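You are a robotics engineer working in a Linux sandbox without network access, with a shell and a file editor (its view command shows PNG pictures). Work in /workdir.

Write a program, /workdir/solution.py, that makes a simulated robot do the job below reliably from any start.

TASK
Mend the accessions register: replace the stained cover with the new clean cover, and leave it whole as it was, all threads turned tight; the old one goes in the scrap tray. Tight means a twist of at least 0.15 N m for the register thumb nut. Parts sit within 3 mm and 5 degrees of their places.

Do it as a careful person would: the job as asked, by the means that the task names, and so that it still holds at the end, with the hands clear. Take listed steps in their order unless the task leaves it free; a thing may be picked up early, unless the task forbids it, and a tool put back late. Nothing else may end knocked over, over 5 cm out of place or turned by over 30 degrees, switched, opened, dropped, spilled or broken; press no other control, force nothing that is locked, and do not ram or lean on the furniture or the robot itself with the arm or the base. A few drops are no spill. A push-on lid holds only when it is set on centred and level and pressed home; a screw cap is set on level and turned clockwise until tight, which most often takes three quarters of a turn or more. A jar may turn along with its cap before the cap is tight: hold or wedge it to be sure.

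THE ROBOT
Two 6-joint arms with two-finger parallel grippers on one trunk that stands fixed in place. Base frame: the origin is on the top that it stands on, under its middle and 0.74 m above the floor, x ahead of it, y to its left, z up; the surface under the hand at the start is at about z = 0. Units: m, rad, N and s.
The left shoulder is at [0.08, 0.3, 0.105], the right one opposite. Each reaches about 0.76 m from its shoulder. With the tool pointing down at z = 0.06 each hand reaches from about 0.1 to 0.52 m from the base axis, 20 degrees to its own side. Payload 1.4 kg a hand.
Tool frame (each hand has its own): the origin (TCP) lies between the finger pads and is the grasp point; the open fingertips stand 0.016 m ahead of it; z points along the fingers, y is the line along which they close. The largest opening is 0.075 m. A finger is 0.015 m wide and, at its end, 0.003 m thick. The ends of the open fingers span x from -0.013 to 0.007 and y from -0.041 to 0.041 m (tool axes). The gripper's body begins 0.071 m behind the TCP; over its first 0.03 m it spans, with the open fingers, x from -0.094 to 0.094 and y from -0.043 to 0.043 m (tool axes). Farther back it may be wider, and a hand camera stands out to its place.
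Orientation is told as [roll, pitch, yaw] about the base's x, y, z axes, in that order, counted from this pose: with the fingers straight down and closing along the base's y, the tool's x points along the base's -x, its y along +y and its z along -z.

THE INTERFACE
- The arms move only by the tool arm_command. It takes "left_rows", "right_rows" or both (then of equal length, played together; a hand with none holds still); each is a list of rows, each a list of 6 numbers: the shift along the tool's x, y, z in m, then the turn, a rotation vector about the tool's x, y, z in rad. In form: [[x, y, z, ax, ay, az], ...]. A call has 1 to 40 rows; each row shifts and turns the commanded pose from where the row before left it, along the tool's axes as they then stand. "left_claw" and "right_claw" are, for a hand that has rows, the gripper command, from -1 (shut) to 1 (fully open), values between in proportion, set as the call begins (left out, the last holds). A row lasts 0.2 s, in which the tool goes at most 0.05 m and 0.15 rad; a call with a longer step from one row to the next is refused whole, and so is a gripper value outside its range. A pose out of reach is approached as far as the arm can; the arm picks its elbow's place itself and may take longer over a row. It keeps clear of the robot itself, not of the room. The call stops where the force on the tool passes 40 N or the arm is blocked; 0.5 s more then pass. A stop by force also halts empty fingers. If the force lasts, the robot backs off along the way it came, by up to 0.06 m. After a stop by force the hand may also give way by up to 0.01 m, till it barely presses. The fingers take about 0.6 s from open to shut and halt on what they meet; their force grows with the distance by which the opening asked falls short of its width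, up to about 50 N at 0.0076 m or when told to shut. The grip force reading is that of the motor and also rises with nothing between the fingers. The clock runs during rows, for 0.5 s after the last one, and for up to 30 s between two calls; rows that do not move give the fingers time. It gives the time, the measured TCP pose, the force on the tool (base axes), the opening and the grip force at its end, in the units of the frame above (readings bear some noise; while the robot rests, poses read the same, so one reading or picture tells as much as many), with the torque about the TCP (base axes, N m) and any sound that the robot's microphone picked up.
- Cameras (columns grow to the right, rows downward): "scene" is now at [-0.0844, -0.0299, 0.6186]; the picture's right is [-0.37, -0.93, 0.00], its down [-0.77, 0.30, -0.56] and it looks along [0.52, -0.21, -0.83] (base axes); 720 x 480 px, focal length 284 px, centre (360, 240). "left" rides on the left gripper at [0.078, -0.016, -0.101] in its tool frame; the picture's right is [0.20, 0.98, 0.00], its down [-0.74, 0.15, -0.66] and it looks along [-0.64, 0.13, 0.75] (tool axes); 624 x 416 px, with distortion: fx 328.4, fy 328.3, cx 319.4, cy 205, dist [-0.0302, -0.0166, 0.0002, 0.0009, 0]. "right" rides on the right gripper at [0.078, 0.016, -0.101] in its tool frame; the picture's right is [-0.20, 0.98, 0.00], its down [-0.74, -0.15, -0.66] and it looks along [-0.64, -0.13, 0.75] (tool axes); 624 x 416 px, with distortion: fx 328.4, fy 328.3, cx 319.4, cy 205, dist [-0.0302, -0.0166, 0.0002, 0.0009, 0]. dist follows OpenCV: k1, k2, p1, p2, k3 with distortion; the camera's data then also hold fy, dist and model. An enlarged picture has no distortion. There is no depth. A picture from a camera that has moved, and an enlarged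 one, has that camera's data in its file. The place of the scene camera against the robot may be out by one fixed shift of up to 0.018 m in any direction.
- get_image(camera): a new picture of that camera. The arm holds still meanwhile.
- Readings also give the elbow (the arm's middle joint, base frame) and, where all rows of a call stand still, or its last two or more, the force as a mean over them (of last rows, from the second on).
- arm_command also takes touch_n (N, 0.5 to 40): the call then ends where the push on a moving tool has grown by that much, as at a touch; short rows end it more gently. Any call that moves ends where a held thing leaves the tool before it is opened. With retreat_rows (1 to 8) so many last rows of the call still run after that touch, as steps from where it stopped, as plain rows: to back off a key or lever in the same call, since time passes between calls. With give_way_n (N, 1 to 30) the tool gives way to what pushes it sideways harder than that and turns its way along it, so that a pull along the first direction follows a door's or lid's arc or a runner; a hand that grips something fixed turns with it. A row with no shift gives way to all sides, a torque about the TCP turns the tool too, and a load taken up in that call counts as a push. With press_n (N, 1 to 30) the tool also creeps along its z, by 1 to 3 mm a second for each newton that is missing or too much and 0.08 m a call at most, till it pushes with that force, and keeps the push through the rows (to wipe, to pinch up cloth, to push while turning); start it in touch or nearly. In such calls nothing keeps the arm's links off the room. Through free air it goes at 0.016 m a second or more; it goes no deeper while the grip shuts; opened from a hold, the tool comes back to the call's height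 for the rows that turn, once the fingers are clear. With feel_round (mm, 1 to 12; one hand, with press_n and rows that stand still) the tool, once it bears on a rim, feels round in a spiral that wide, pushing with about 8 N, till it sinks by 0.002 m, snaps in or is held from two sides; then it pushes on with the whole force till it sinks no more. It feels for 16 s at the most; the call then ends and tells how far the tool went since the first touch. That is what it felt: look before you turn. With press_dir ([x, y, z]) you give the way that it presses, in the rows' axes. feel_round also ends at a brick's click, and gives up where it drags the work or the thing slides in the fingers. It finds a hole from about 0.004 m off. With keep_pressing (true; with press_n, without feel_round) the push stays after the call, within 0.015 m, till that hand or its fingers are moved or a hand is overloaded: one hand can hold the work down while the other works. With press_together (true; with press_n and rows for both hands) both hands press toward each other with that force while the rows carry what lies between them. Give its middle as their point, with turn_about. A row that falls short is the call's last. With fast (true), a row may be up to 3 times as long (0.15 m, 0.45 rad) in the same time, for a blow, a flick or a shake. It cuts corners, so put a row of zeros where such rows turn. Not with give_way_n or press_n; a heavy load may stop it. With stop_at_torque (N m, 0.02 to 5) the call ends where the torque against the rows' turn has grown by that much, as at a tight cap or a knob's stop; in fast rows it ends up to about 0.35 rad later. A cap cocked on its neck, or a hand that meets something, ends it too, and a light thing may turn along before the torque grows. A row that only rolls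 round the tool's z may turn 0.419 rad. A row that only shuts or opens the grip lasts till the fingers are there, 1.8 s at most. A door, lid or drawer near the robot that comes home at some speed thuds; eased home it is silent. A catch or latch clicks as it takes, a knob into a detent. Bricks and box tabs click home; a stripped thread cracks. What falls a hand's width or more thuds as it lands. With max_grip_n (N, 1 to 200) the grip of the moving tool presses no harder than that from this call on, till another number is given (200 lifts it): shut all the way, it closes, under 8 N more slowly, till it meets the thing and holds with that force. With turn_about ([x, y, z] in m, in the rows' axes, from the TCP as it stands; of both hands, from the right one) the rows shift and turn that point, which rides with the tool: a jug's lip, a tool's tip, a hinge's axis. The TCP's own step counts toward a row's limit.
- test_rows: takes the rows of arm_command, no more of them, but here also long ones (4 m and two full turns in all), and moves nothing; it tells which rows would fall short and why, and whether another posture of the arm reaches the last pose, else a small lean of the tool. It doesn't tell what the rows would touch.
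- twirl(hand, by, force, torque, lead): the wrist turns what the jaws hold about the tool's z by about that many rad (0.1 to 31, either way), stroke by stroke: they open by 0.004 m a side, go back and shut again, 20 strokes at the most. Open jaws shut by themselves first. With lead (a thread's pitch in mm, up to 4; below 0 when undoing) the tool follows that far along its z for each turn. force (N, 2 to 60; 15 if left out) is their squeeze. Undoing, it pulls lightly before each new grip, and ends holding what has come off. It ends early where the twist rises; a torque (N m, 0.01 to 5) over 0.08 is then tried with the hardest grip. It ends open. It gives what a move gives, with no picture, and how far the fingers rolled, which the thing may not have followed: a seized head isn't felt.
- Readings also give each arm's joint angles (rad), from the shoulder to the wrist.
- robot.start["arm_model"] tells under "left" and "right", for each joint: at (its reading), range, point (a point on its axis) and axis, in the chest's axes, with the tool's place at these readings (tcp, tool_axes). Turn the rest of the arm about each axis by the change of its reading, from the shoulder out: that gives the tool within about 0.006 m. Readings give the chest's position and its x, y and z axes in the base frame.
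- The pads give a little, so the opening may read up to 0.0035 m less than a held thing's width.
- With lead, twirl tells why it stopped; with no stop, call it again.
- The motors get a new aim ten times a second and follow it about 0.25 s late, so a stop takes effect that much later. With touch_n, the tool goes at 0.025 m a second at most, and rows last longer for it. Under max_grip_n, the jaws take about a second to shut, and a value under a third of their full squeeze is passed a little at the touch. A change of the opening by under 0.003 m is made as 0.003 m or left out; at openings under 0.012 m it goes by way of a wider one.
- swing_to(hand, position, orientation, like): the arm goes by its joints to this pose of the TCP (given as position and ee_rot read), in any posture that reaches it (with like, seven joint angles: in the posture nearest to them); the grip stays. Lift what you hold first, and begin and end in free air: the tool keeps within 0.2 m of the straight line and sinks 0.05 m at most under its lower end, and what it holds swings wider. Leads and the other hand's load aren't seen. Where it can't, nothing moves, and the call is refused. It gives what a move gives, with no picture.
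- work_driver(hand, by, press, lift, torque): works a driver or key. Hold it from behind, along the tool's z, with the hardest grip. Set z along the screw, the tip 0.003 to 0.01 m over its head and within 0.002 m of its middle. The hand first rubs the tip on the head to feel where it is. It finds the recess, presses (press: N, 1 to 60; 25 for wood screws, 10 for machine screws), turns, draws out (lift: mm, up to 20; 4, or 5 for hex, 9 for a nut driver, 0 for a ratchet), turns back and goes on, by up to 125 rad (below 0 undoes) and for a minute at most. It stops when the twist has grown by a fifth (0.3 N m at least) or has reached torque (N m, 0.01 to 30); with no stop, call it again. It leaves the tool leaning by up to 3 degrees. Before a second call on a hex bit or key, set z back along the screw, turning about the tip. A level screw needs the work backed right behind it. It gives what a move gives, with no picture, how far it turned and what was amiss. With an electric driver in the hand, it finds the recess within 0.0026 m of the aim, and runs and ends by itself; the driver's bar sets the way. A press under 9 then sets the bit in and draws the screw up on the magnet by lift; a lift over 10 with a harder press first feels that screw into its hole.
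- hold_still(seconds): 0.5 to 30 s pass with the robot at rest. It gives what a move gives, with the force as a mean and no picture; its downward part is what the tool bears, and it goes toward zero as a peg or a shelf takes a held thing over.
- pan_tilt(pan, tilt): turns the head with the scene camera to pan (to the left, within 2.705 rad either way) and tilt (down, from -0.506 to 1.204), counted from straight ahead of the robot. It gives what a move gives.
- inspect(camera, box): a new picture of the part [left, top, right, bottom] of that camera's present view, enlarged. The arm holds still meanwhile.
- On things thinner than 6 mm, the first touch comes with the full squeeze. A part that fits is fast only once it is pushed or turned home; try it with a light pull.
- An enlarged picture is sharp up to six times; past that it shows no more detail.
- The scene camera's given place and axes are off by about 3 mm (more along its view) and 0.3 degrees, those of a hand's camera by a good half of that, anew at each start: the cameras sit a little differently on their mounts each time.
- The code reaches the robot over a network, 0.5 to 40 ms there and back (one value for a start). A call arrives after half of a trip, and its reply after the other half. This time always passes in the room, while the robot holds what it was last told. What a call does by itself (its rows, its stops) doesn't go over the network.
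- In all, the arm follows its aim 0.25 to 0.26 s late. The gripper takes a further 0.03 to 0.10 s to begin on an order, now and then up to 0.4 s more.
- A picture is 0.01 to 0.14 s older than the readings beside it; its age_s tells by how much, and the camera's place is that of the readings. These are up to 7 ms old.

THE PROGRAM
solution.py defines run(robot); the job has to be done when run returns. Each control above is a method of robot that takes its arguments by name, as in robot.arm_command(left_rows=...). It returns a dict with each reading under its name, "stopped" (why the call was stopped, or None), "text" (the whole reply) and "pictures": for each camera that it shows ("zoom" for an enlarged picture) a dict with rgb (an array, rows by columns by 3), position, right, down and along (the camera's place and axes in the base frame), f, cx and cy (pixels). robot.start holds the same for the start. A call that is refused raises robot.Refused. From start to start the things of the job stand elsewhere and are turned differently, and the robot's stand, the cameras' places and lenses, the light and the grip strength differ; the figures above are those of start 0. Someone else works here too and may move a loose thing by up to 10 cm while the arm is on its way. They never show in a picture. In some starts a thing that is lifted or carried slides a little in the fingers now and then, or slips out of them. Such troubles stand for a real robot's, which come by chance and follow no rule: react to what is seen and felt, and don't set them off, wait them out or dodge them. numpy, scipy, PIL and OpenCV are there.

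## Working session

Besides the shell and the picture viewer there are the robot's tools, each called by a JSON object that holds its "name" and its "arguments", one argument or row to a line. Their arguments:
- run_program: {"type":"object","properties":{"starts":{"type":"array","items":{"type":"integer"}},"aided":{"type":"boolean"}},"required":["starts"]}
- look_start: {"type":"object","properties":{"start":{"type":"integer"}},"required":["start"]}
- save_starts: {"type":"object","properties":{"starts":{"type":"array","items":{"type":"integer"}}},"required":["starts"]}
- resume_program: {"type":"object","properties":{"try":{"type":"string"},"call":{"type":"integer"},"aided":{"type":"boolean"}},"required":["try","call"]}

Start 0 reads:
time: 0.0
left_position: [0.3066, 0.2928, 0.1178]
left_ee_rot: [-0.017, 0.007, 0.004]
left_wrist_force: [-1.2, 0.8, 0.0]
left_moment: [0.02, 0.0, 0.0]
left_width: 0.0751
left_gripper_force: 0.1
left_joint angles: [0.014, 0.075, 0.0, 1.777, 1.295, 1.553, 0.017]
left_elbow: [0.1, 0.2991, 0.368]
right_position: [0.3982, -0.2943, 0.1208]
right_ee_rot: [0.016, 0.019, 0.016]
right_wrist_force: [0.0, -0.1, -0.7]
right_moment: [-0.03, 0.0, -0.01]
right_width: 0.0751
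right_gripper_force: 0.3
right_joint angles: [0.01, 0.452, 0.0, 1.29, 1.419, 1.555, -0.005]
right_elbow: [0.195, -0.299, 0.343]
chest position: [-0.0001, -0.0001, 0.105]
chest axes: [[1.0, 0.0, 0.0], [0.0, 1.0, 0.0], [0.0, 0.0, 1.0]]
head pan, tilt: [-0.375, 0.976]
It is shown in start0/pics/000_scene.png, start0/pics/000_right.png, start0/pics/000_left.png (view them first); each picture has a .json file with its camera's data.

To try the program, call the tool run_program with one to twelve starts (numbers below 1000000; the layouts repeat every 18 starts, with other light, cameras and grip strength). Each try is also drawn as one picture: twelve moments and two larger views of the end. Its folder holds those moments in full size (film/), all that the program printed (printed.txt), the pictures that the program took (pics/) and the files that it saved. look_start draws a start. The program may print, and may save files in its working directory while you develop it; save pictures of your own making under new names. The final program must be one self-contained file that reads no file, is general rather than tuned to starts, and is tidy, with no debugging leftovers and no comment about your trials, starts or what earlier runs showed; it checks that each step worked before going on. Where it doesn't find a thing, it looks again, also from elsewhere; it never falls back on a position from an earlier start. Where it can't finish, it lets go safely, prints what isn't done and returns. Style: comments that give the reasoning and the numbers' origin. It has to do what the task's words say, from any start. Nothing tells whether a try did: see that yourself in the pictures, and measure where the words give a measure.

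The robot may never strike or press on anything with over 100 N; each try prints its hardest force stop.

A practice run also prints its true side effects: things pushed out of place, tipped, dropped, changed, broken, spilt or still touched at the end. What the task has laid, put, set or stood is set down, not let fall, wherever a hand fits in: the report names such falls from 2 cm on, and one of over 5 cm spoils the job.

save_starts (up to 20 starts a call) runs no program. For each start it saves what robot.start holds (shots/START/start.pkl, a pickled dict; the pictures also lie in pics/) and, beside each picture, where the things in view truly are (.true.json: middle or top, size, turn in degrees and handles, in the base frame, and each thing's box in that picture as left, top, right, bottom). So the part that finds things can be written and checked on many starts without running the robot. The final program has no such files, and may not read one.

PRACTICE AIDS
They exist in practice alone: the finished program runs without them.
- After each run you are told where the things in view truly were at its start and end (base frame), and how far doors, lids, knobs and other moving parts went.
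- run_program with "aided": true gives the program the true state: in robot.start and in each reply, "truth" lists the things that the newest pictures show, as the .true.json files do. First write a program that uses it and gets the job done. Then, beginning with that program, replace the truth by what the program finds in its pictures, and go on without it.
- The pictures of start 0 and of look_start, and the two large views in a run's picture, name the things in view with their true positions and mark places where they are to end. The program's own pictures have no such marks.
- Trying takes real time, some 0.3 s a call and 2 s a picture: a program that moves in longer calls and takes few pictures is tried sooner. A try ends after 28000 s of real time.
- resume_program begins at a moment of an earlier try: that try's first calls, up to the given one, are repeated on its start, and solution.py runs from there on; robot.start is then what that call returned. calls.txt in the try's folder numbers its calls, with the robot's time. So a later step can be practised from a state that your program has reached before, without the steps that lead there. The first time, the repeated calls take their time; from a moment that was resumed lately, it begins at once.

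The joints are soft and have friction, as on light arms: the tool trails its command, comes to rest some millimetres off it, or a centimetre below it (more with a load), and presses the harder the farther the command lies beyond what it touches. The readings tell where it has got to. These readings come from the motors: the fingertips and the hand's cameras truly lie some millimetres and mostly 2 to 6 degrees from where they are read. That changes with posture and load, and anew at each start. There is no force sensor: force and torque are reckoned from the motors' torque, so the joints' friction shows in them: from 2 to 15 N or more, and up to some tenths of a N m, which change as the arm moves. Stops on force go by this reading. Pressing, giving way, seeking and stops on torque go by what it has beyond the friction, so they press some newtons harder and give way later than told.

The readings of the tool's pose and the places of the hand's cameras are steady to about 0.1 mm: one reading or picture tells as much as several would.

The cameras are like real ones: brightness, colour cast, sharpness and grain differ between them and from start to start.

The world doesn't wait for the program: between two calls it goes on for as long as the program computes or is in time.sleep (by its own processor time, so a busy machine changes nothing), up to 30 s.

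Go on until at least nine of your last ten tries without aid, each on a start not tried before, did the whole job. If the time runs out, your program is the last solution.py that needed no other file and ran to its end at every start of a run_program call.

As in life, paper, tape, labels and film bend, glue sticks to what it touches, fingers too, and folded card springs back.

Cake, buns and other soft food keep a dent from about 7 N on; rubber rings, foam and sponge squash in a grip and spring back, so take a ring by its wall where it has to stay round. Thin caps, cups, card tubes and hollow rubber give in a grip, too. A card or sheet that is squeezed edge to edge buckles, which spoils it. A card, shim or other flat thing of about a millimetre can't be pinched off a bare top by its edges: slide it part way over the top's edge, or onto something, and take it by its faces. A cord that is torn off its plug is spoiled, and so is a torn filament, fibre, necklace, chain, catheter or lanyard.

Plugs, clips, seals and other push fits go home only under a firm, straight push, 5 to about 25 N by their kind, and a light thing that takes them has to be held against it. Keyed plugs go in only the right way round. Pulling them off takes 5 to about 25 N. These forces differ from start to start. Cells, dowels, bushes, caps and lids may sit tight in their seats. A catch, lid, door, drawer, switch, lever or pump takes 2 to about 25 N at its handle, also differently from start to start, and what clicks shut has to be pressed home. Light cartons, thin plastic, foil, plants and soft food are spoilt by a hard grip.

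```bash
cd /workdir && ls -laR . | head -50 && cat start0/pics/*.json
```

```text
.:
total 16
drwxr-xr-x  4 agent agent 4096 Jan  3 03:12 .
drwxr-xr-x 22 root  root  4096 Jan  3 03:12 ..
drwxr-xr-x  2 agent agent 4096 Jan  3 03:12 pics
drwxr-xr-x  3 agent agent 4096 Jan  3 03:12 start0

./pics:
total 8
drwxr-xr-x 2 agent agent 4096 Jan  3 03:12 .
drwxr-xr-x 4 agent agent 4096 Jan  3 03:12 ..

./start0:
total 12
drwxr-xr-x 3 agent agent 4096 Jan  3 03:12 .
drwxr-xr-x 4 agent agent 4096 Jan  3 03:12 ..
drwxr-xr-x 2 agent agent 4096 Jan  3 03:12 pics

./start0/pics:
total 1012
drwxr-xr-x 2 agent agent   4096 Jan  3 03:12 .
drwxr-xr-x 3 agent agent   4096 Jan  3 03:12 ..
-rw-r--r-- 1 agent agent    276 Jan  1  1970 000_left.json
-rw-r--r-- 1 agent agent 278315 Jan  1  1970 000_left.png
-rw-r--r-- 1 agent agent    278 Jan  1  1970 000_right.json
-rw-r--r-- 1 agent agent 260349 Jan  1  1970 000_right.png
-rw-r--r-- 1 agent agent    201 Jan  1  1970 000_scene.json
-rw-r--r-- 1 agent agent 471641 Jan  1  1970 000_scene.png
{"position": [0.2282, 0.279, 0.2192], "right": [-0.2067, 0.9783, -0.0154], "down": [0.7421, 0.167, 0.6492], "along": [0.6377, 0.1228, -0.7605], "f": 328.4, "cx": 319.4, "cy": 205.0, "fy": 328.3, "dist": [-0.0302, -0.0166, 0.0002, 0.0009, 0], "model": "radial", "age_s": 0.048}{"position": [0.3226, -0.2815, 0.2224], "right": [0.1869, 0.9823, 0.0117], "down": [0.7533, -0.151, 0.6401], "along": [0.6305, -0.1109, -0.7682], "f": 328.4, "cx": 319.4, "cy": 205.0, "fy": 328.3, "dist": [-0.0302, -0.0166, 0.0002, 0.0009, 0], "model": "radial", "age_s": 0.029}{"position": [-0.0844, -0.0299, 0.6186], "right": [-0.3672, -0.9302, 0.0], "down": [-0.7704, 0.3041, -0.5604], "along": [0.5213, -0.2057, -0.8282], "f": 284.4, "cx": 360.0, "cy": 240.0, "age_s": 0.043}
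```

View /workdir/start0/pics/000_scene.png

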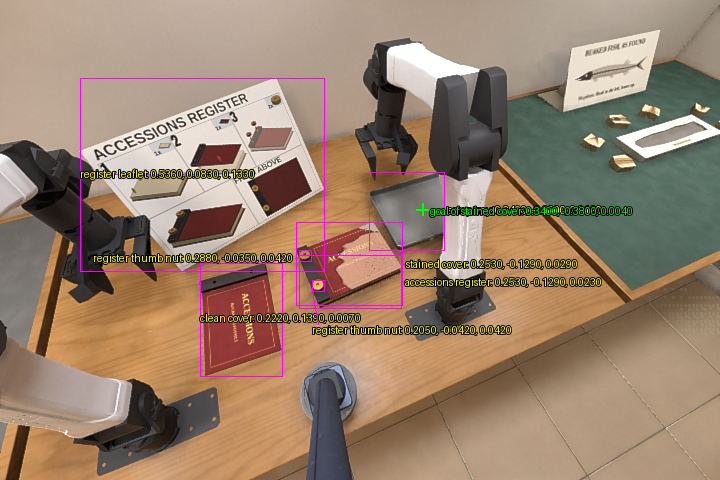

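View /workdir/start0/pics/000_right.png

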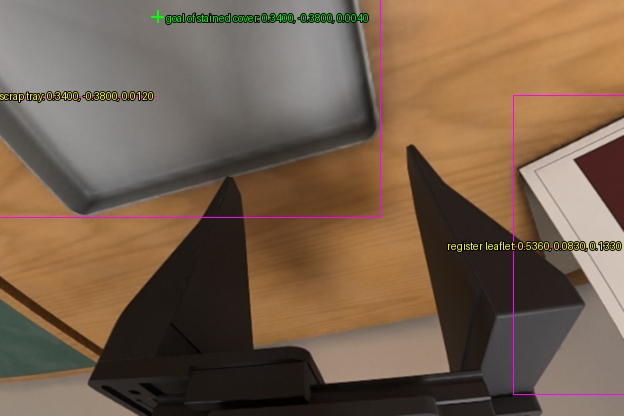

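View /workdir/start0/pics/000_left.png

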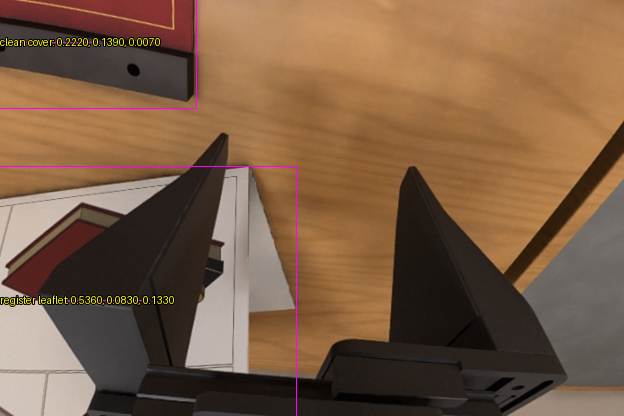

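{"name": "save_starts", "arguments": {
  "starts": [0,1,2,3,4,5,6,7,8,9,10,11,12,13,14,15,16,17]
}}

```text
shots/0: start.pkl, pics/000_scene.true.json, pics/000_right.true.json, pics/000_left.true.json
shots/1: start.pkl, pics/000_scene.true.json, pics/000_right.true.json, pics/000_left.true.json
shots/2: start.pkl, pics/000_scene.true.json, pics/000_right.true.json, pics/000_left.true.json
shots/3: start.pkl, pics/000_scene.true.json, pics/000_right.true.json, pics/000_left.true.json
shots/4: start.pkl, pics/000_scene.true.json, pics/000_right.true.json, pics/000_left.true.json
shots/5: start.pkl, pics/000_scene.true.json, pics/000_right.true.json, pics/000_left.true.json
shots/6: start.pkl, pics/000_scene.true.json, pics/000_right.true.json, pics/000_left.true.json
shots/7: start.pkl, pics/000_scene.true.json, pics/000_right.true.json, pics/000_left.true.json
shots/8: start.pkl, pics/000_scene.true.json, pics/000_right.true.json, pics/000_left.true.json
shots/9: start.pkl, pics/000_scene.true.json, pics/000_right.true.json, pics/000_left.true.json
shots/10: start.pkl, pics/000_scene.true.json, pics/000_right.true.json, pics/000_left.true.json
shots/11: start.pkl, pics/000_scene.true.json, pics/000_right.true.json, pics/000_left.true.json
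shots/12: start.pkl, pics/000_scene.true.json, pics/000_right.true.json, pics/000_left.true.json
shots/13: start.pkl, pics/000_scene.true.json, pics/000_right.true.json, pics/000_left.true.json
shots/14: start.pkl, pics/000_scene.true.json, pics/000_right.true.json, pics/000_left.true.json
shots/15: start.pkl, pics/000_scene.true.json, pics/000_right.true.json, pics/000_left.true.json
shots/16: start.pkl, pics/000_scene.true.json, pics/000_right.true.json, pics/000_left.true.json
shots/17: start.pkl, pics/000_scene.true.json, pics/000_right.true.json, pics/000_left.true.json
```

{"name": "look_start", "arguments": {
  "start": 1
}}

```text
time: 0.0
left_position: [0.3981, 0.2928, 0.1138]
left_ee_rot: [-0.017, 0.009, 0.009]
left_wrist_force: [-0.2, 0.2, 0.5]
left_moment: [-0.01, -0.04, -0.01]
left_width: 0.075
left_gripper_force: 0.1
left_joint angles: [0.01, 0.438, 0.0, 1.335, 1.377, 1.553, 0.019]
left_elbow: [0.1919, 0.2991, 0.3441]
right_position: [0.3982, -0.2934, 0.1219]
right_ee_rot: [0.012, 0.019, -0.007]
right_wrist_force: [-0.2, 0.5, -0.3]
right_moment: [0.0, -0.01, -0.01]
right_width: 0.075
right_gripper_force: 0.0
right_joint angles: [0.01, 0.45, 0.0, 1.286, 1.422, 1.557, 0.017]
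right_elbow: [0.195, -0.2992, 0.343]
chest position: [0.0001, 0.0001, 0.1051]
chest axes: [[1.0, 0.0, 0.0], [0.0, 1.0, 0.0], [0.0, 0.0, 1.0]]
head pan, tilt: [-0.07, 0.962]
pictures: runs/002_start1/pics/000_scene.png, runs/002_start1/pics/000_right.png, runs/002_start1/pics/000_left.png
```

```bash
cd /workdir && cat shots/0/pics/000_scene.true.json; echo; python3 -c "
import pickle
d=pickle.load(open('shots/0/start.pkl','rb'))
for k,v in d.items():
    if k=='pictures':
        for c,p in v.items(): print(c,{a:(b.shape if a=='rgb' else b) for a,b in p.items()})
    else: print(k,repr(v))
"; nproc; free -g; python3 -c "import cv2,scipy,numpy,sys;print(cv2.__version__,scipy.__version__,numpy.__version__,sys.version)"; pip list 2>/dev/null
```

```text
{"time_s": 0.0, "things": [{"name": "accessions register", "centre": [0.253, -0.129, 0.023], "size": [0.21, 0.15, 0.045], "yaw": -86.0, "tilt": 0, "foot_top_z": [0.0, 0.045], "box": [299, 255, 401, 308]}, {"name": "clean cover", "centre": [0.222, 0.139, 0.007], "size": [0.21, 0.15, 0.014], "yaw": 178.0, "tilt": 0, "foot_top_z": [0.0, 0.014], "box": [200, 263, 282, 376]}, {"name": "register thumb nut", "centre": [0.205, -0.042, 0.042], "size": [0.025, 0.025, 0.013], "yaw": -86.0, "tilt": 0, "foot_top_z": [0.036, 0.049], "box": [312, 280, 324, 291]}, {"name": "register thumb nut", "centre": [0.288, -0.035, 0.042], "size": [0.025, 0.025, 0.013], "yaw": -86.0, "tilt": 0, "foot_top_z": [0.036, 0.049], "box": [299, 250, 311, 261]}, {"name": "stained cover", "centre": [0.253, -0.129, 0.029], "size": [0.21, 0.15, 0.014], "yaw": -86.0, "tilt": 0, "foot_top_z": [0.022, 0.036], "box": [296, 222, 402, 305]}, {"name": "scrap tray", "top": [0.34, -0.38, 0.004], "size": [0.244, 0.194], "yaw": -90.0}, {"name": "scrap tray", "centre": [0.34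, -0.38, 0.012], "size": [0.25, 0.2, 0.024], "yaw": -90.0, "tilt": 0, "foot_top_z": [0.0, 0.024], "box": [369, 172, 444, 250]}, {"name": "register leaflet", "centre": [0.536, 0.083, 0.133], "size": [0.42, 0.193, 0.265], "yaw": -71.0, "tilt": 0, "foot_top_z": [0.0, 0.265], "box": [80, 78, 324, 271]}]}
stopped None
text 'time: 0.0\nleft_position: [0.3066, 0.2928, 0.1178]\nleft_ee_rot: [-0.017, 0.007, 0.004]\nleft_wrist_force: [-1.2, 0.8, 0.0]\nleft_moment: [0.02, 0.0, 0.0]\nleft_width: 0.0751\nleft_gripper_force: 0.1\nleft_joint angles: [0.014, 0.075, 0.0, 1.777, 1.295, 1.553, 0.017]\nleft_elbow: [0.1, 0.2991, 0.368]\nright_position: [0.3982, -0.2943, 0.1208]\nright_ee_rot: [0.016, 0.019, 0.016]\nright_wrist_force: [0.0, -0.1, -0.7]\nright_moment: [-0.03, 0.0, -0.01]\nright_width: 0.0751\nright_gripper_force: 0.3\nright_joint angles: [0.01, 0.452, 0.0, 1.29, 1.419, 1.555, -0.005]\nright_elbow: [0.195, -0.299, 0.343]\nchest position: [-0.0001, -0.0001, 0.105]\nchest axes: [[1.0, 0.0, 0.0], [0.0, 1.0, 0.0], [0.0, 0.0, 1.0]]\nhead pan, tilt: [-0.375, 0.976]'
time 0.0
left_position [0.3066, 0.2928, 0.1178]
left_ee_rot [-0.017, 0.007, 0.004]
left_wrist_force [-1.2, 0.8, 0.0]
left_moment [0.02, 0.0, 0.0]
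left_width 0.0751
left_gripper_force 0.1
left_joint angles [0.014, 0.075, 0.0, 1.777, 1.295, 1.553, 0.017]
left_elbow [0.1, 0.2991, 0.368]
right_position [0.3982, -0.2943, 0.1208]
right_ee_rot [0.016, 0.019, 0.016]
right_wrist_force [0.0, -0.1, -0.7]
right_moment [-0.03, 0.0, -0.01]
right_width 0.0751
right_gripper_force 0.3
right_joint angles [0.01, 0.452, 0.0, 1.29, 1.419, 1.555, -0.005]
right_elbow [0.195, -0.299, 0.343]
chest position [-0.0001, -0.0001, 0.105]
chest axes [[1.0, 0.0, 0.0], [0.0, 1.0, 0.0], [0.0, 0.0, 1.0]]
head pan, tilt [-0.375, 0.976]
scene {'position': array([-0.0844, -0.0299,  0.6186]), 'right': array([-0.3672, -0.9302,  0.    ]), 'down': array([-0.7704,  0.3041, -0.5604]), 'along': array([ 0.5213, -0.2057, -0.8282]), 'f': 284.4, 'cx': 360.0, 'cy': 240.0, 'age_s': 0.043, 'rgb': (480, 720, 3)}
right {'position': array([ 0.3226, -0.2815,  0.2224]), 'right': array([0.1869, 0.9823, 0.0117]), 'down': array([ 0.7533, -0.151 ,  0.6401]), 'along': array([ 0.6305, -0.1109, -0.7682]), 'f': 328.4, 'cx': 319.4, 'cy': 205.0, 'fy': 328.3, 'dist': array([-0.0302, -0.0166,  0.0002,  0.0009,  0.    ]), 'model': 'radial', 'age_s': 0.029, 'rgb': (416, 624, 3)}
left {'position': array([0.2282, 0.279 , 0.2192]), 'right': array([-0.2067,  0.9783, -0.0154]), 'down': array([0.7421, 0.167 , 0.6492]), 'along': array([ 0.6377,  0.1228, -0.7605]), 'f': 328.4, 'cx': 319.4, 'cy': 205.0, 'fy': 328.3, 'dist': array([-0.0302, -0.0166,  0.0002,  0.0009,  0.    ]), 'model': 'radial', 'age_s': 0.048, 'rgb': (416, 624, 3)}
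arm_model {'left': {'at': [0.01484, 0.07575, 0.00017, 1.77692, 1.29486, 1.55352, 0.01798], 'range': [[-2.58309, 3.01942], [-1.53589, 2.05949], [0.0, 0.0], [0.03491, 3.05433], [-1.53589, 1.53589], [0.03491, 3.10669], [-2.05949, 2.05949]], 'point': [[0.06, 0.3, -0.0409], [0.08, 0.2997, 0.0], [0.08, 0.2997, 0.0], [0.1, 0.2994, 0.2633], [0.352, 0.2956, 0.2528], [0.391, 0.2951, 0.1786], [0.3513, 0.2951, 0.1435]], 'axis': [[0.0, 0.0, -1.0], [0.0148, 0.9999, 0.0], [0.0, 0.0, 0.0], [0.0148, 0.9999, 0.0], [0.0148, 0.9999, 0.0], [0.9999, -0.0148, -0.0059], [0.0061, 0.0172, 0.9998]], 'slides': [False, False, False, False, False, False, False], 'tcp': [0.3065, 0.2927, 0.0128], 'tool_axes': [[-1.0, -0.0032, 0.0062], [-0.0033, 0.9998, -0.0172], [-0.0061, -0.0172, -0.9998]]}, 'right': {'at': [0.01047, 0.45187, 0.0, 1.28893, 1.41965, 1.55526, -0.00611], 'range': [[-2.58309, 3.01942], [-1.53589, 2.05949], [0.0, 0.0], [0.03491, 3.05433], [-1.53589, 1.53589], [0.03491, 3.10669], [-2.05949, 2.05949]], 'point': [[0.06, -0.3, -0.0409], [0.08, -0.2998, 0.0], [0.08, -0.2998, 0.0], [0.1953, -0.2986, 0.2375], [0.4469, -0.2959, 0.2552], [0.485, -0.2956, 0.1805], [0.4448, -0.2954, 0.1459]], 'axis': [[0.0, 0.0, 1.0], [-0.0104, 0.9999, 0.0], [0.0, 0.0, 0.0], [-0.0104, 0.9999, 0.0], [-0.0104, 0.9999, 0.0], [-0.9998, -0.0104, 0.0188], [-0.019, 0.0153, -0.9997]], 'slides': [False, False, False, False, False, False, False], 'tcp': [0.3983, -0.2942, 0.0158], 'tool_axes': [[-0.9997, -0.0165, 0.0187], [-0.0162, 0.9997, 0.0156], [-0.019, 0.0153, -0.9997]]}}
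2
               total        used        free      shared  buff/cache   available
Mem:               3           0           3           0           0           3
Swap:              0           0           0
4.12.0 1.16.1 2.3.5 3.13.15 (main, Aug  5 2026, 12:25:43) [GCC 15.3.0]
```

```bash
cd /workdir && mkdir -p tmp && python3 -c "
from PIL import Image
for k in range(3):
    W=Image.new('RGB',(720*2,480*3))
    for i in range(6):
        W.paste(Image.open(f'shots/{k*6+i}/pics/000_scene.png'),((i%2)*720,(i//2)*480))
    W.save(f'tmp/m{k}.png')
"
```

```text
(no output)
```

View /workdir/tmp/m0.png

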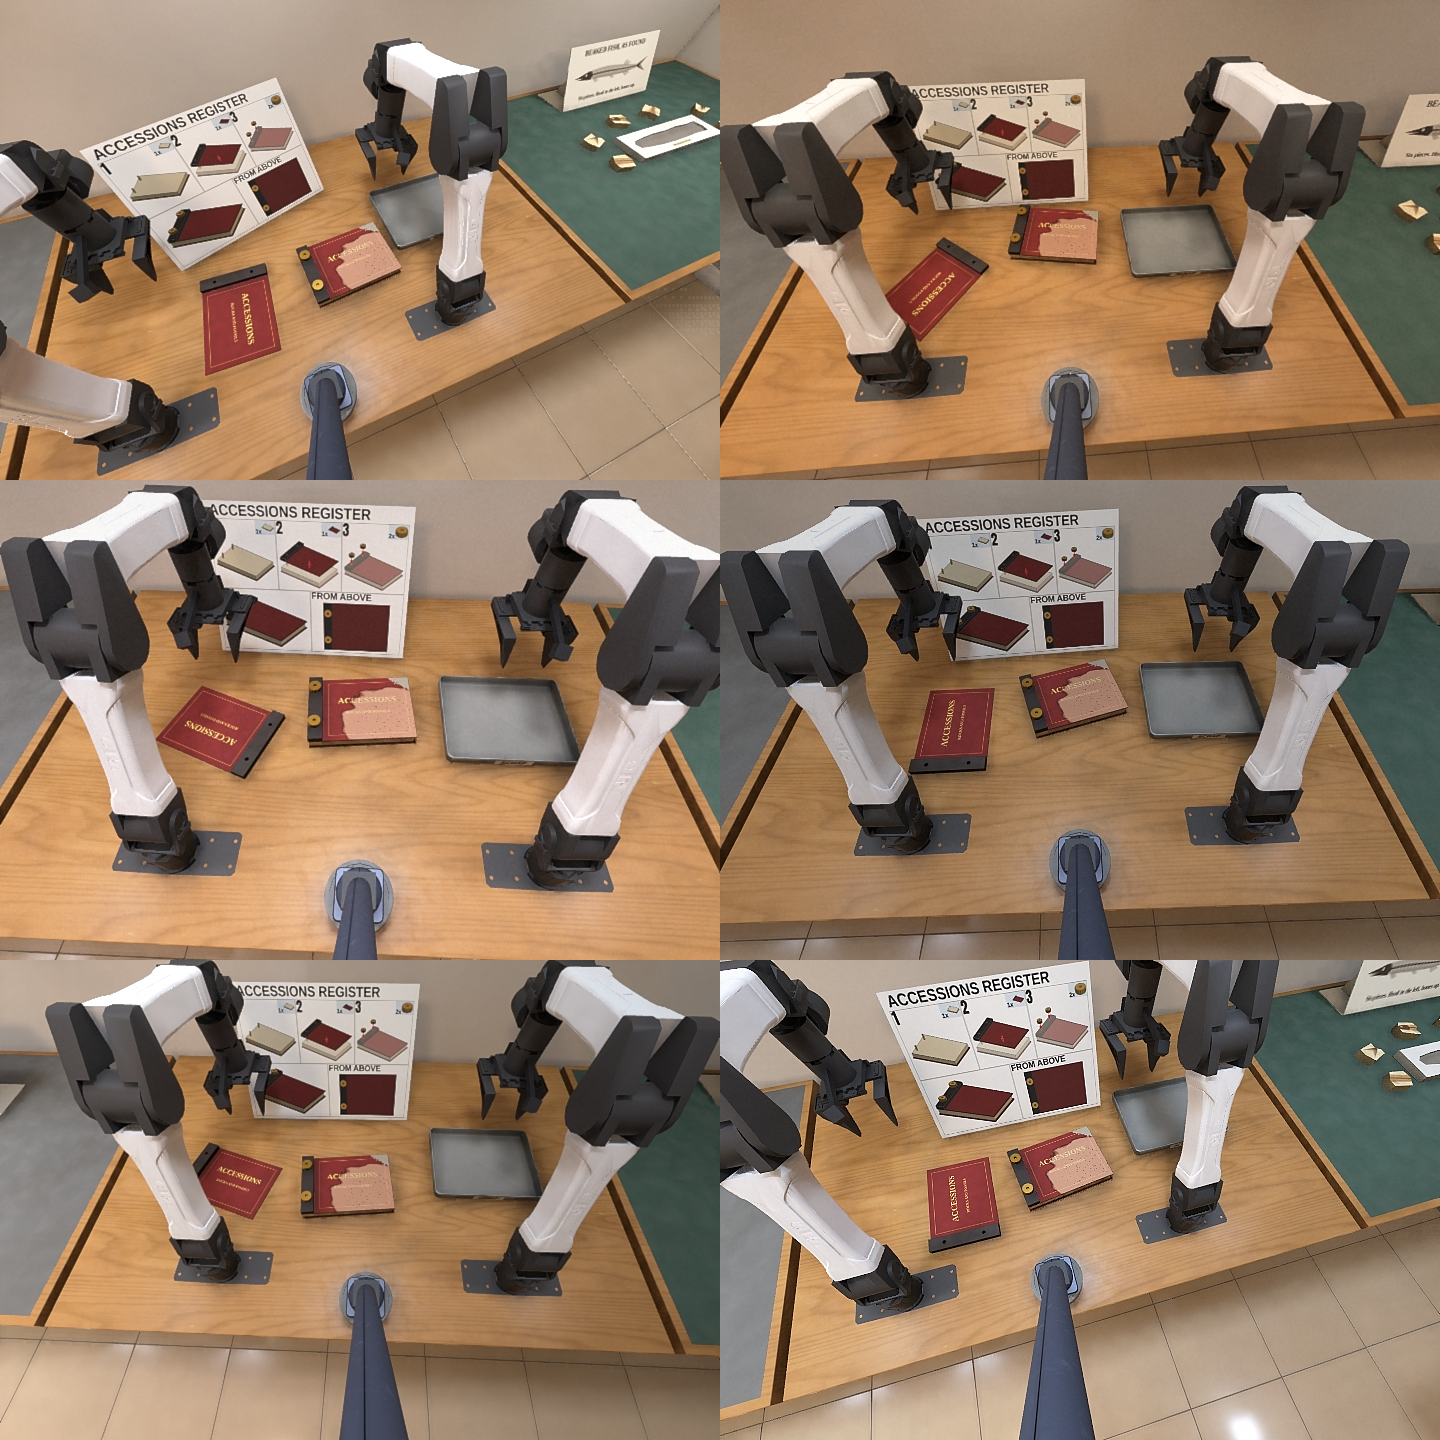

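View /workdir/tmp/m1.png

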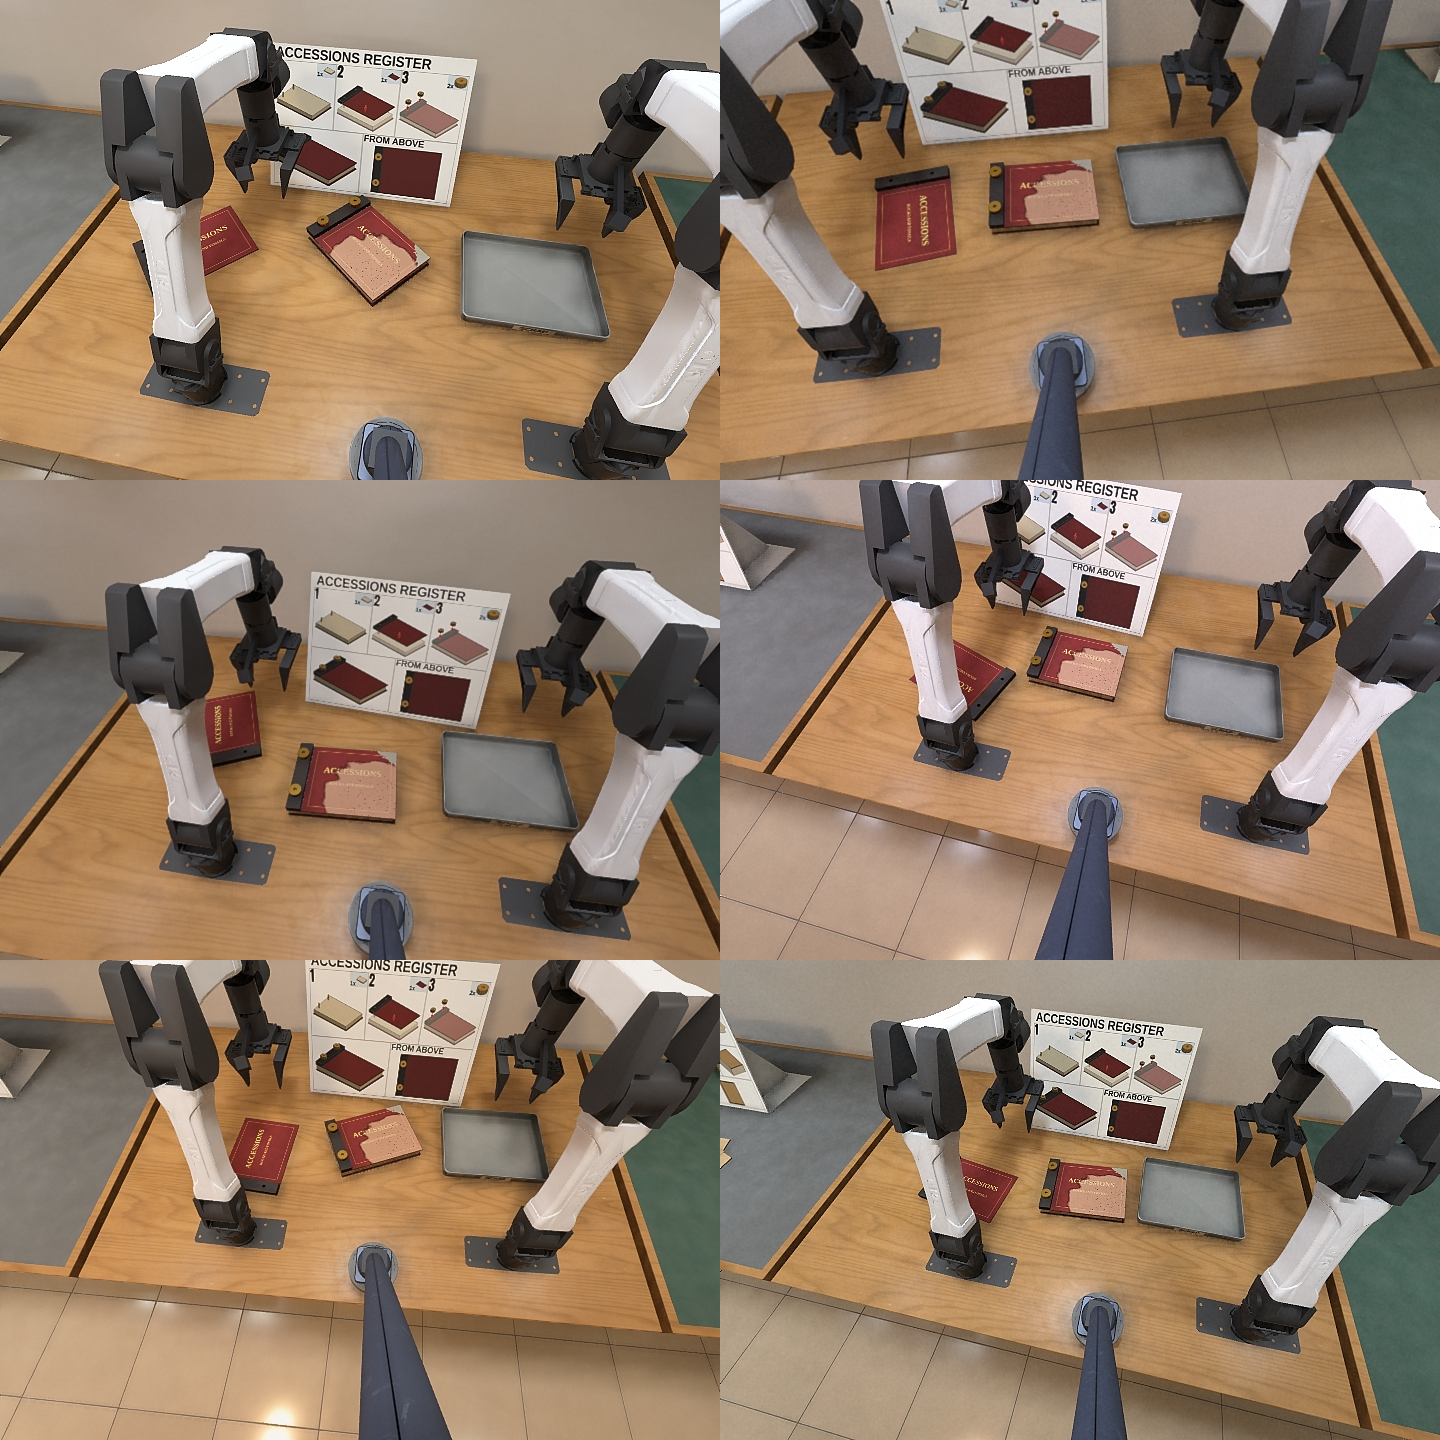

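View /workdir/tmp/m2.png

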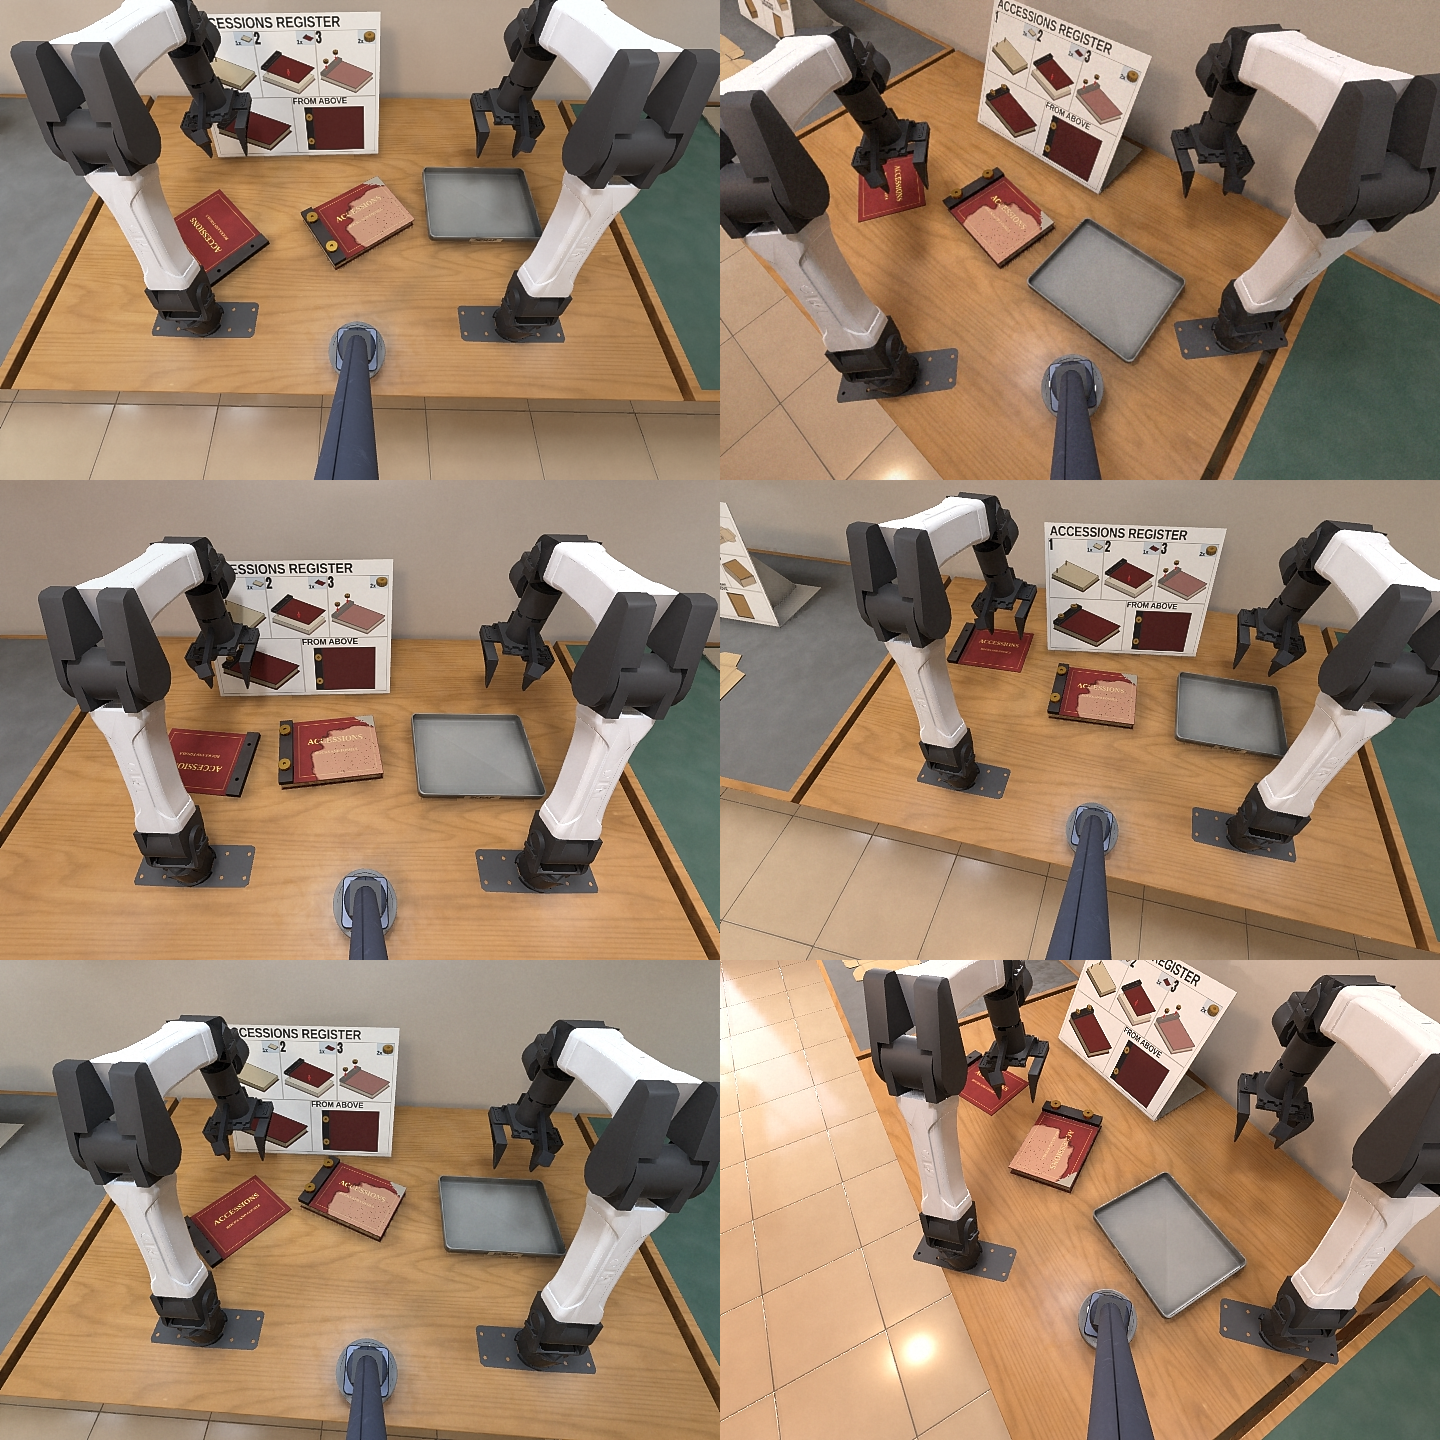

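```bash
cd /workdir && python3 -c "
import json,pickle
for s in range(18):
    d=json.load(open(f'shots/{s}/pics/000_scene.true.json'))['things']
    st=pickle.load(open(f'shots/{s}/start.pkl','rb'))
    p=st['pictures']['scene']
    print(s,'cam',p['position'],p['f'],st['left_position'],st['right_position'])
    print('    ',' | '.join(f\"{t['name'].split()[0][:5]+t['name'].split()[-1][:3]} {t['centre']} {t['yaw']}\" for t in d if 'centre' in t))
    if s==0: ref=[t['size'] for t in d]
    else:
        if sorted(t['size'] for t in d)!=sorted(ref): print('   sizes',[t['size'] for t in d])
"
```

```text
0 cam [-0.0844 -0.0299  0.6186] 284.4 [0.3066, 0.2928, 0.1178] [0.3982, -0.2943, 0.1208]
     accesreg [0.253, -0.129, 0.023] -86.0 | cleancov [0.222, 0.139, 0.007] 178.0 | regisnut [0.205, -0.042, 0.042] -86.0 | regisnut [0.288, -0.035, 0.042] -86.0 | staincov [0.253, -0.129, 0.029] -86.0 | scraptra [0.34, -0.38, 0.012] -90.0 | regislea [0.536, 0.083, 0.133] -71.0
1 cam [-0.0779 -0.0058  0.6197] 291.4 [0.3981, 0.2928, 0.1138] [0.3982, -0.2934, 0.1219]
     accesreg [0.374, 0.017, 0.023] -98.0 | cleancov [0.257, 0.302, 0.007] 144.0 | regisnut [0.346, 0.113, 0.042] -98.0 | regisnut [0.429, 0.101, 0.042] -98.0 | staincov [0.374, 0.017, 0.029] -98.0 | scraptra [0.34, -0.28, 0.012] -90.0 | regislea [0.585, 0.136, 0.133] -89.0
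2 cam [-0.0801  0.0028  0.6173] 356.3 [0.3978, 0.292, 0.1129] [0.3979, -0.2934, 0.1216]
     accesreg [0.347, 0.01, 0.023] -85.0 | cleancov [0.299, 0.289, 0.007] 69.0 | regisnut [0.297, 0.097, 0.042] -85.0 | regisnut [0.38, 0.105, 0.042] -85.0 | staincov [0.347, 0.01, 0.029] -85.0 | scraptra [0.34, -0.28, 0.012] -90.0 | regislea [0.604, 0.128, 0.133] -91.0
3 cam [-0.0818 -0.0021  0.6154] 325.1 [0.3971, 0.2926, 0.112] [0.398, -0.2938, 0.1203]
     accesreg [0.353, 0.006, 0.023] -73.0 | cleancov [0.283, 0.262, 0.007] 1.0 | regisnut [0.287, 0.081, 0.042] -73.0 | regisnut [0.367, 0.105, 0.042] -73.0 | staincov [0.353, 0.006, 0.029] -73.0 | scraptra [0.34, -0.28, 0.012] -90.0 | regislea [0.587, 0.104, 0.133] -86.0
4 cam [-0.0884  0.0026  0.6094] 287.1 [0.3977, 0.2926, 0.1124] [0.3985, -0.294, 0.1214]
     accesreg [0.262, 0.052, 0.023] -84.0 | cleancov [0.272, 0.339, 0.007] -108.0 | regisnut [0.21, 0.138, 0.042] -84.0 | regisnut [0.294, 0.147, 0.042] -84.0 | staincov [0.262, 0.052, 0.029] -84.0 | scraptra [0.34, -0.28, 0.012] -90.0 | regislea [0.571, 0.113, 0.133] -89.0
5 cam [-0.0966 -0.0174  0.6048] 281.5 [0.3977, 0.2936, 0.1184] [0.3978, -0.2946, 0.1236]
     accesreg [0.258, -0.068, 0.023] -82.0 | cleancov [0.234, 0.172, 0.007] 0.0 | regisnut [0.203, 0.016, 0.042] -82.0 | regisnut [0.286, 0.028, 0.042] -82.0 | staincov [0.258, -0.068, 0.029] -82.0 | scraptra [0.34, -0.38, 0.012] -90.0 | regislea [0.516, -0.011, 0.133] -91.0
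6 cam [-0.0749  0.0147  0.6245] 372.6 [0.3984, 0.2932, 0.1135] [0.3976, -0.2934, 0.1219]
     accesreg [0.367, 0.085, 0.023] -131.0 | cleancov [0.313, 0.432, 0.007] -46.0 | regisnut [0.395, 0.181, 0.042] -131.0 | regisnut [0.458, 0.126, 0.042] -131.0 | staincov [0.367, 0.085, 0.029] -131.0 | scraptra [0.34, -0.23, 0.012] -90.0 | regislea [0.614, 0.13, 0.133] -90.0
7 cam [-0.0882 -0.0086  0.6099] 355.8 [0.398, 0.293, 0.113] [0.3981, -0.2935, 0.1211]
     accesreg [0.337, 0.006, 0.023] -91.0 | cleancov [0.326, 0.267, 0.007] -173.0 | regisnut [0.297, 0.098, 0.042] -91.0 | regisnut [0.381, 0.096, 0.042] -91.0 | staincov [0.337, 0.006, 0.029] -91.0 | scraptra [0.34, -0.28, 0.012] -90.0 | regislea [0.608, 0.055, 0.133] -90.0
8 cam [-0.0739  0.0119  0.6253] 328.0 [0.3979, 0.2921, 0.1124] [0.3968, -0.2937, 0.1207]
     accesreg [0.234, 0.094, 0.023] -87.0 | cleancov [0.346, 0.4, 0.007] 23.0 | regisnut [0.188, 0.183, 0.042] -87.0 | regisnut [0.272, 0.187, 0.042] -87.0 | staincov [0.234, 0.094, 0.029] -87.0 | scraptra [0.29, -0.23, 0.012] -90.0 | regislea [0.53, 0.015, 0.133] -95.0
9 cam [-0.092   0.0164  0.608 ] 301.9 [0.3978, 0.2927, 0.1025] [0.3981, -0.2933, 0.1217]
     accesreg [0.341, 0.112, 0.023] -93.0 | cleancov [0.246, 0.377, 0.007] 71.0 | regisnut [0.303, 0.204, 0.042] -93.0 | regisnut [0.387, 0.201, 0.042] -93.0 | staincov [0.341, 0.112, 0.029] -93.0 | scraptra [0.34, -0.23, 0.012] -90.0 | regislea [0.579, 0.176, 0.133] -94.0
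10 cam [-0.0941  0.0055  0.605 ] 277.1 [0.398, 0.2919, 0.1117] [0.3972, -0.2939, 0.1208]
     accesreg [0.326, 0.023, 0.023] -67.0 | cleancov [0.264, 0.304, 0.007] -5.0 | regisnut [0.252, 0.09, 0.042] -67.0 | regisnut [0.329, 0.123, 0.042] -67.0 | staincov [0.326, 0.023, 0.029] -67.0 | scraptra [0.34, -0.28, 0.012] -90.0 | regislea [0.567, -0.005, 0.133] -92.0
11 cam [-0.0853  0.016   0.6138] 272.0 [0.3969, 0.2929, 0.1087] [0.3987, -0.293, 0.121]
     accesreg [0.302, 0.085, 0.023] -86.0 | cleancov [0.256, 0.389, 0.007] -99.0 | regisnut [0.253, 0.173, 0.042] -86.0 | regisnut [0.336, 0.179, 0.042] -86.0 | staincov [0.302, 0.085, 0.029] -86.0 | scraptra [0.34, -0.18, 0.012] -90.0 | regislea [0.59, 0.088, 0.133] -91.0
12 cam [-0.0871  0.001   0.6104] 303.0 [0.3977, 0.2919, 0.1145] [0.3975, -0.2943, 0.1226]
     accesreg [0.288, 0.004, 0.023] -56.0 | cleancov [0.252, 0.327, 0.007] 45.0 | regisnut [0.202, 0.056, 0.042] -56.0 | regisnut [0.272, 0.103, 0.042] -56.0 | staincov [0.288, 0.004, 0.029] -56.0 | scraptra [0.34, -0.28, 0.012] -90.0 | regislea [0.587, 0.169, 0.133] -87.0
13 cam [-0.083  -0.0093  0.6148] 327.6 [0.3974, 0.2925, 0.1148] [0.306, -0.2944, 0.1233]
     accesreg [0.374, 0.127, 0.023] -144.0 | cleancov [0.52, 0.396, 0.007] -168.0 | regisnut [0.423, 0.215, 0.042] -144.0 | regisnut [0.472, 0.147, 0.042] -144.0 | staincov [0.374, 0.127, 0.029] -144.0 | scraptra [0.184, -0.085, 0.012] -135.0 | regislea [0.632, -0.024, 0.133] -135.0
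14 cam [-0.0763  0.0012  0.6213] 323.4 [0.3968, 0.2933, 0.1134] [0.3977, -0.2935, 0.1208]
     accesreg [0.294, 0.078, 0.023] -82.0 | cleancov [0.27, 0.35, 0.007] 85.0 | regisnut [0.24, 0.162, 0.042] -82.0 | regisnut [0.323, 0.173, 0.042] -82.0 | staincov [0.294, 0.078, 0.029] -82.0 | scraptra [0.29, -0.23, 0.012] -90.0 | regislea [0.554, 0.155, 0.133] -88.0
15 cam [-0.0865  0.0153  0.6124] 281.4 [0.3976, 0.2927, 0.1133] [0.3981, -0.2936, 0.1214]
     accesreg [0.322, 0.052, 0.023] -87.0 | cleancov [0.436, 0.372, 0.007] -88.0 | regisnut [0.275, 0.141, 0.042] -87.0 | regisnut [0.359, 0.145, 0.042] -87.0 | staincov [0.322, 0.052, 0.029] -87.0 | scraptra [0.34, -0.28, 0.012] -90.0 | regislea [0.584, 0.018, 0.133] -82.0
16 cam [-0.0778  0.0058  0.6198] 311.6 [0.3966, 0.293, 0.1125] [0.3979, -0.2925, 0.1207]
     accesreg [0.367, 0.05, 0.023] -113.0 | cleancov [0.301, 0.319, 0.007] -41.0 | regisnut [0.364, 0.15, 0.042] -113.0 | regisnut [0.442, 0.117, 0.042] -113.0 | staincov [0.367, 0.05, 0.029] -113.0 | scraptra [0.34, -0.28, 0.012] -90.0 | regislea [0.604, 0.173, 0.133] -89.0
17 cam [-0.0873  0.0173  0.6122] 319.3 [0.398, 0.2923, 0.1123] [0.3879, -0.2203, 0.121]
     accesreg [0.36, 0.19, 0.023] 172.0 | cleancov [0.531, 0.451, 0.007] -113.0 | regisnut [0.456, 0.219, 0.042] 172.0 | regisnut [0.445, 0.136, 0.042] 172.0 | staincov [0.36, 0.19, 0.029] 172.0 | scraptra [0.184, -0.085, 0.012] -135.0 | regislea [0.706, 0.079, 0.133] -129.0
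```

```bash
cd /workdir && cat > solution.py <<'EOF'
import numpy as np, pickle
from scipy.spatial.transform import Rotation as Rot
D=np.diag([-1.,1,-1])
def pose(r,h):
    return np.array(r[h+'_position']), Rot.from_euler('xyz',r[h+'_ee_rot']).as_matrix()@D
def rows_to(p0,R0,p1,R1,step=0.04,ang=0.13):
    rv=Rot.from_matrix(R0.T@R1).as_rotvec()
    n=int(max(1,np.ceil(np.linalg.norm(p1-p0)/step),np.ceil(np.linalg.norm(rv)/ang)))
    rows=[];R=R0
    for i in range(n):
        rows.append(list(R.T@(p1-p0)/n)+list(rv/n)); R=R@Rot.from_rotvec(rv/n).as_matrix()
    return [[float(x) for x in r] for r in rows]
def run(robot):
    r=robot.start
    print(r.get('truth'))
    for box in ([300,200,420,280],[150,200,270,280],[220,30,420,170],[200,240,300,306],[290,190,350,230]):
        z=robot.inspect(camera='scene',box=box); print(z['text']); print({k:(v.shape if k=='rgb' else v) for k,v in z['pictures']['zoom'].items()})
    p,R=pose(r,'left')
    def go(p1,rpy):
        nonlocal p,R,r
        R1=Rot.from_euler('xyz',rpy).as_matrix()@D
        r=robot.arm_command(left_rows=rows_to(p,R,np.array(p1),R1))
        p,R=np.array(p1),R1
        print('cmd',p1,rpy); print(r['text']); print(list(r.keys()), list(r['pictures'].keys()))
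    go([0.34,0.10,0.13],[0,0,0])
    robot.get_image(camera='left')
    z=robot.inspect(camera='left',box=[200,0,450,170]); print(z['text'])
    go([0.34,0.10,0.09],[0,0,0])
    z=robot.inspect(camera='left',box=[200,0,450,170]); print(z['text'])
    go([0.34,0.10,0.09],[0,0,0])
    go([0.34,0.10,0.09],[0,0,-1.57])
    z=robot.inspect(camera='left',box=[150,0,480,220]); print(z['text'])
    go([0.34,0.10,0.09],[0,0,1.57])
    z=robot.inspect(camera='left',box=[150,0,480,220]); print(z['text'])
    go([0.32,0.2,0.09],[0,0,0])
    go([0.32,0.2,0.06],[0,0,-1.2])
    z=robot.inspect(camera='left',box=[150,0,480,220]); print(z['text'])
    r=robot.hold_still(seconds=1); print(r['text'])
    r=robot.pan_tilt(pan=0,tilt=1.0); print(r['text']); print(list(r['pictures'].keys()))
    print(robot.test_rows(left_rows=[[0,0,-0.1,0,0,1.0]]))
EOF
```

```text
(no output)
```

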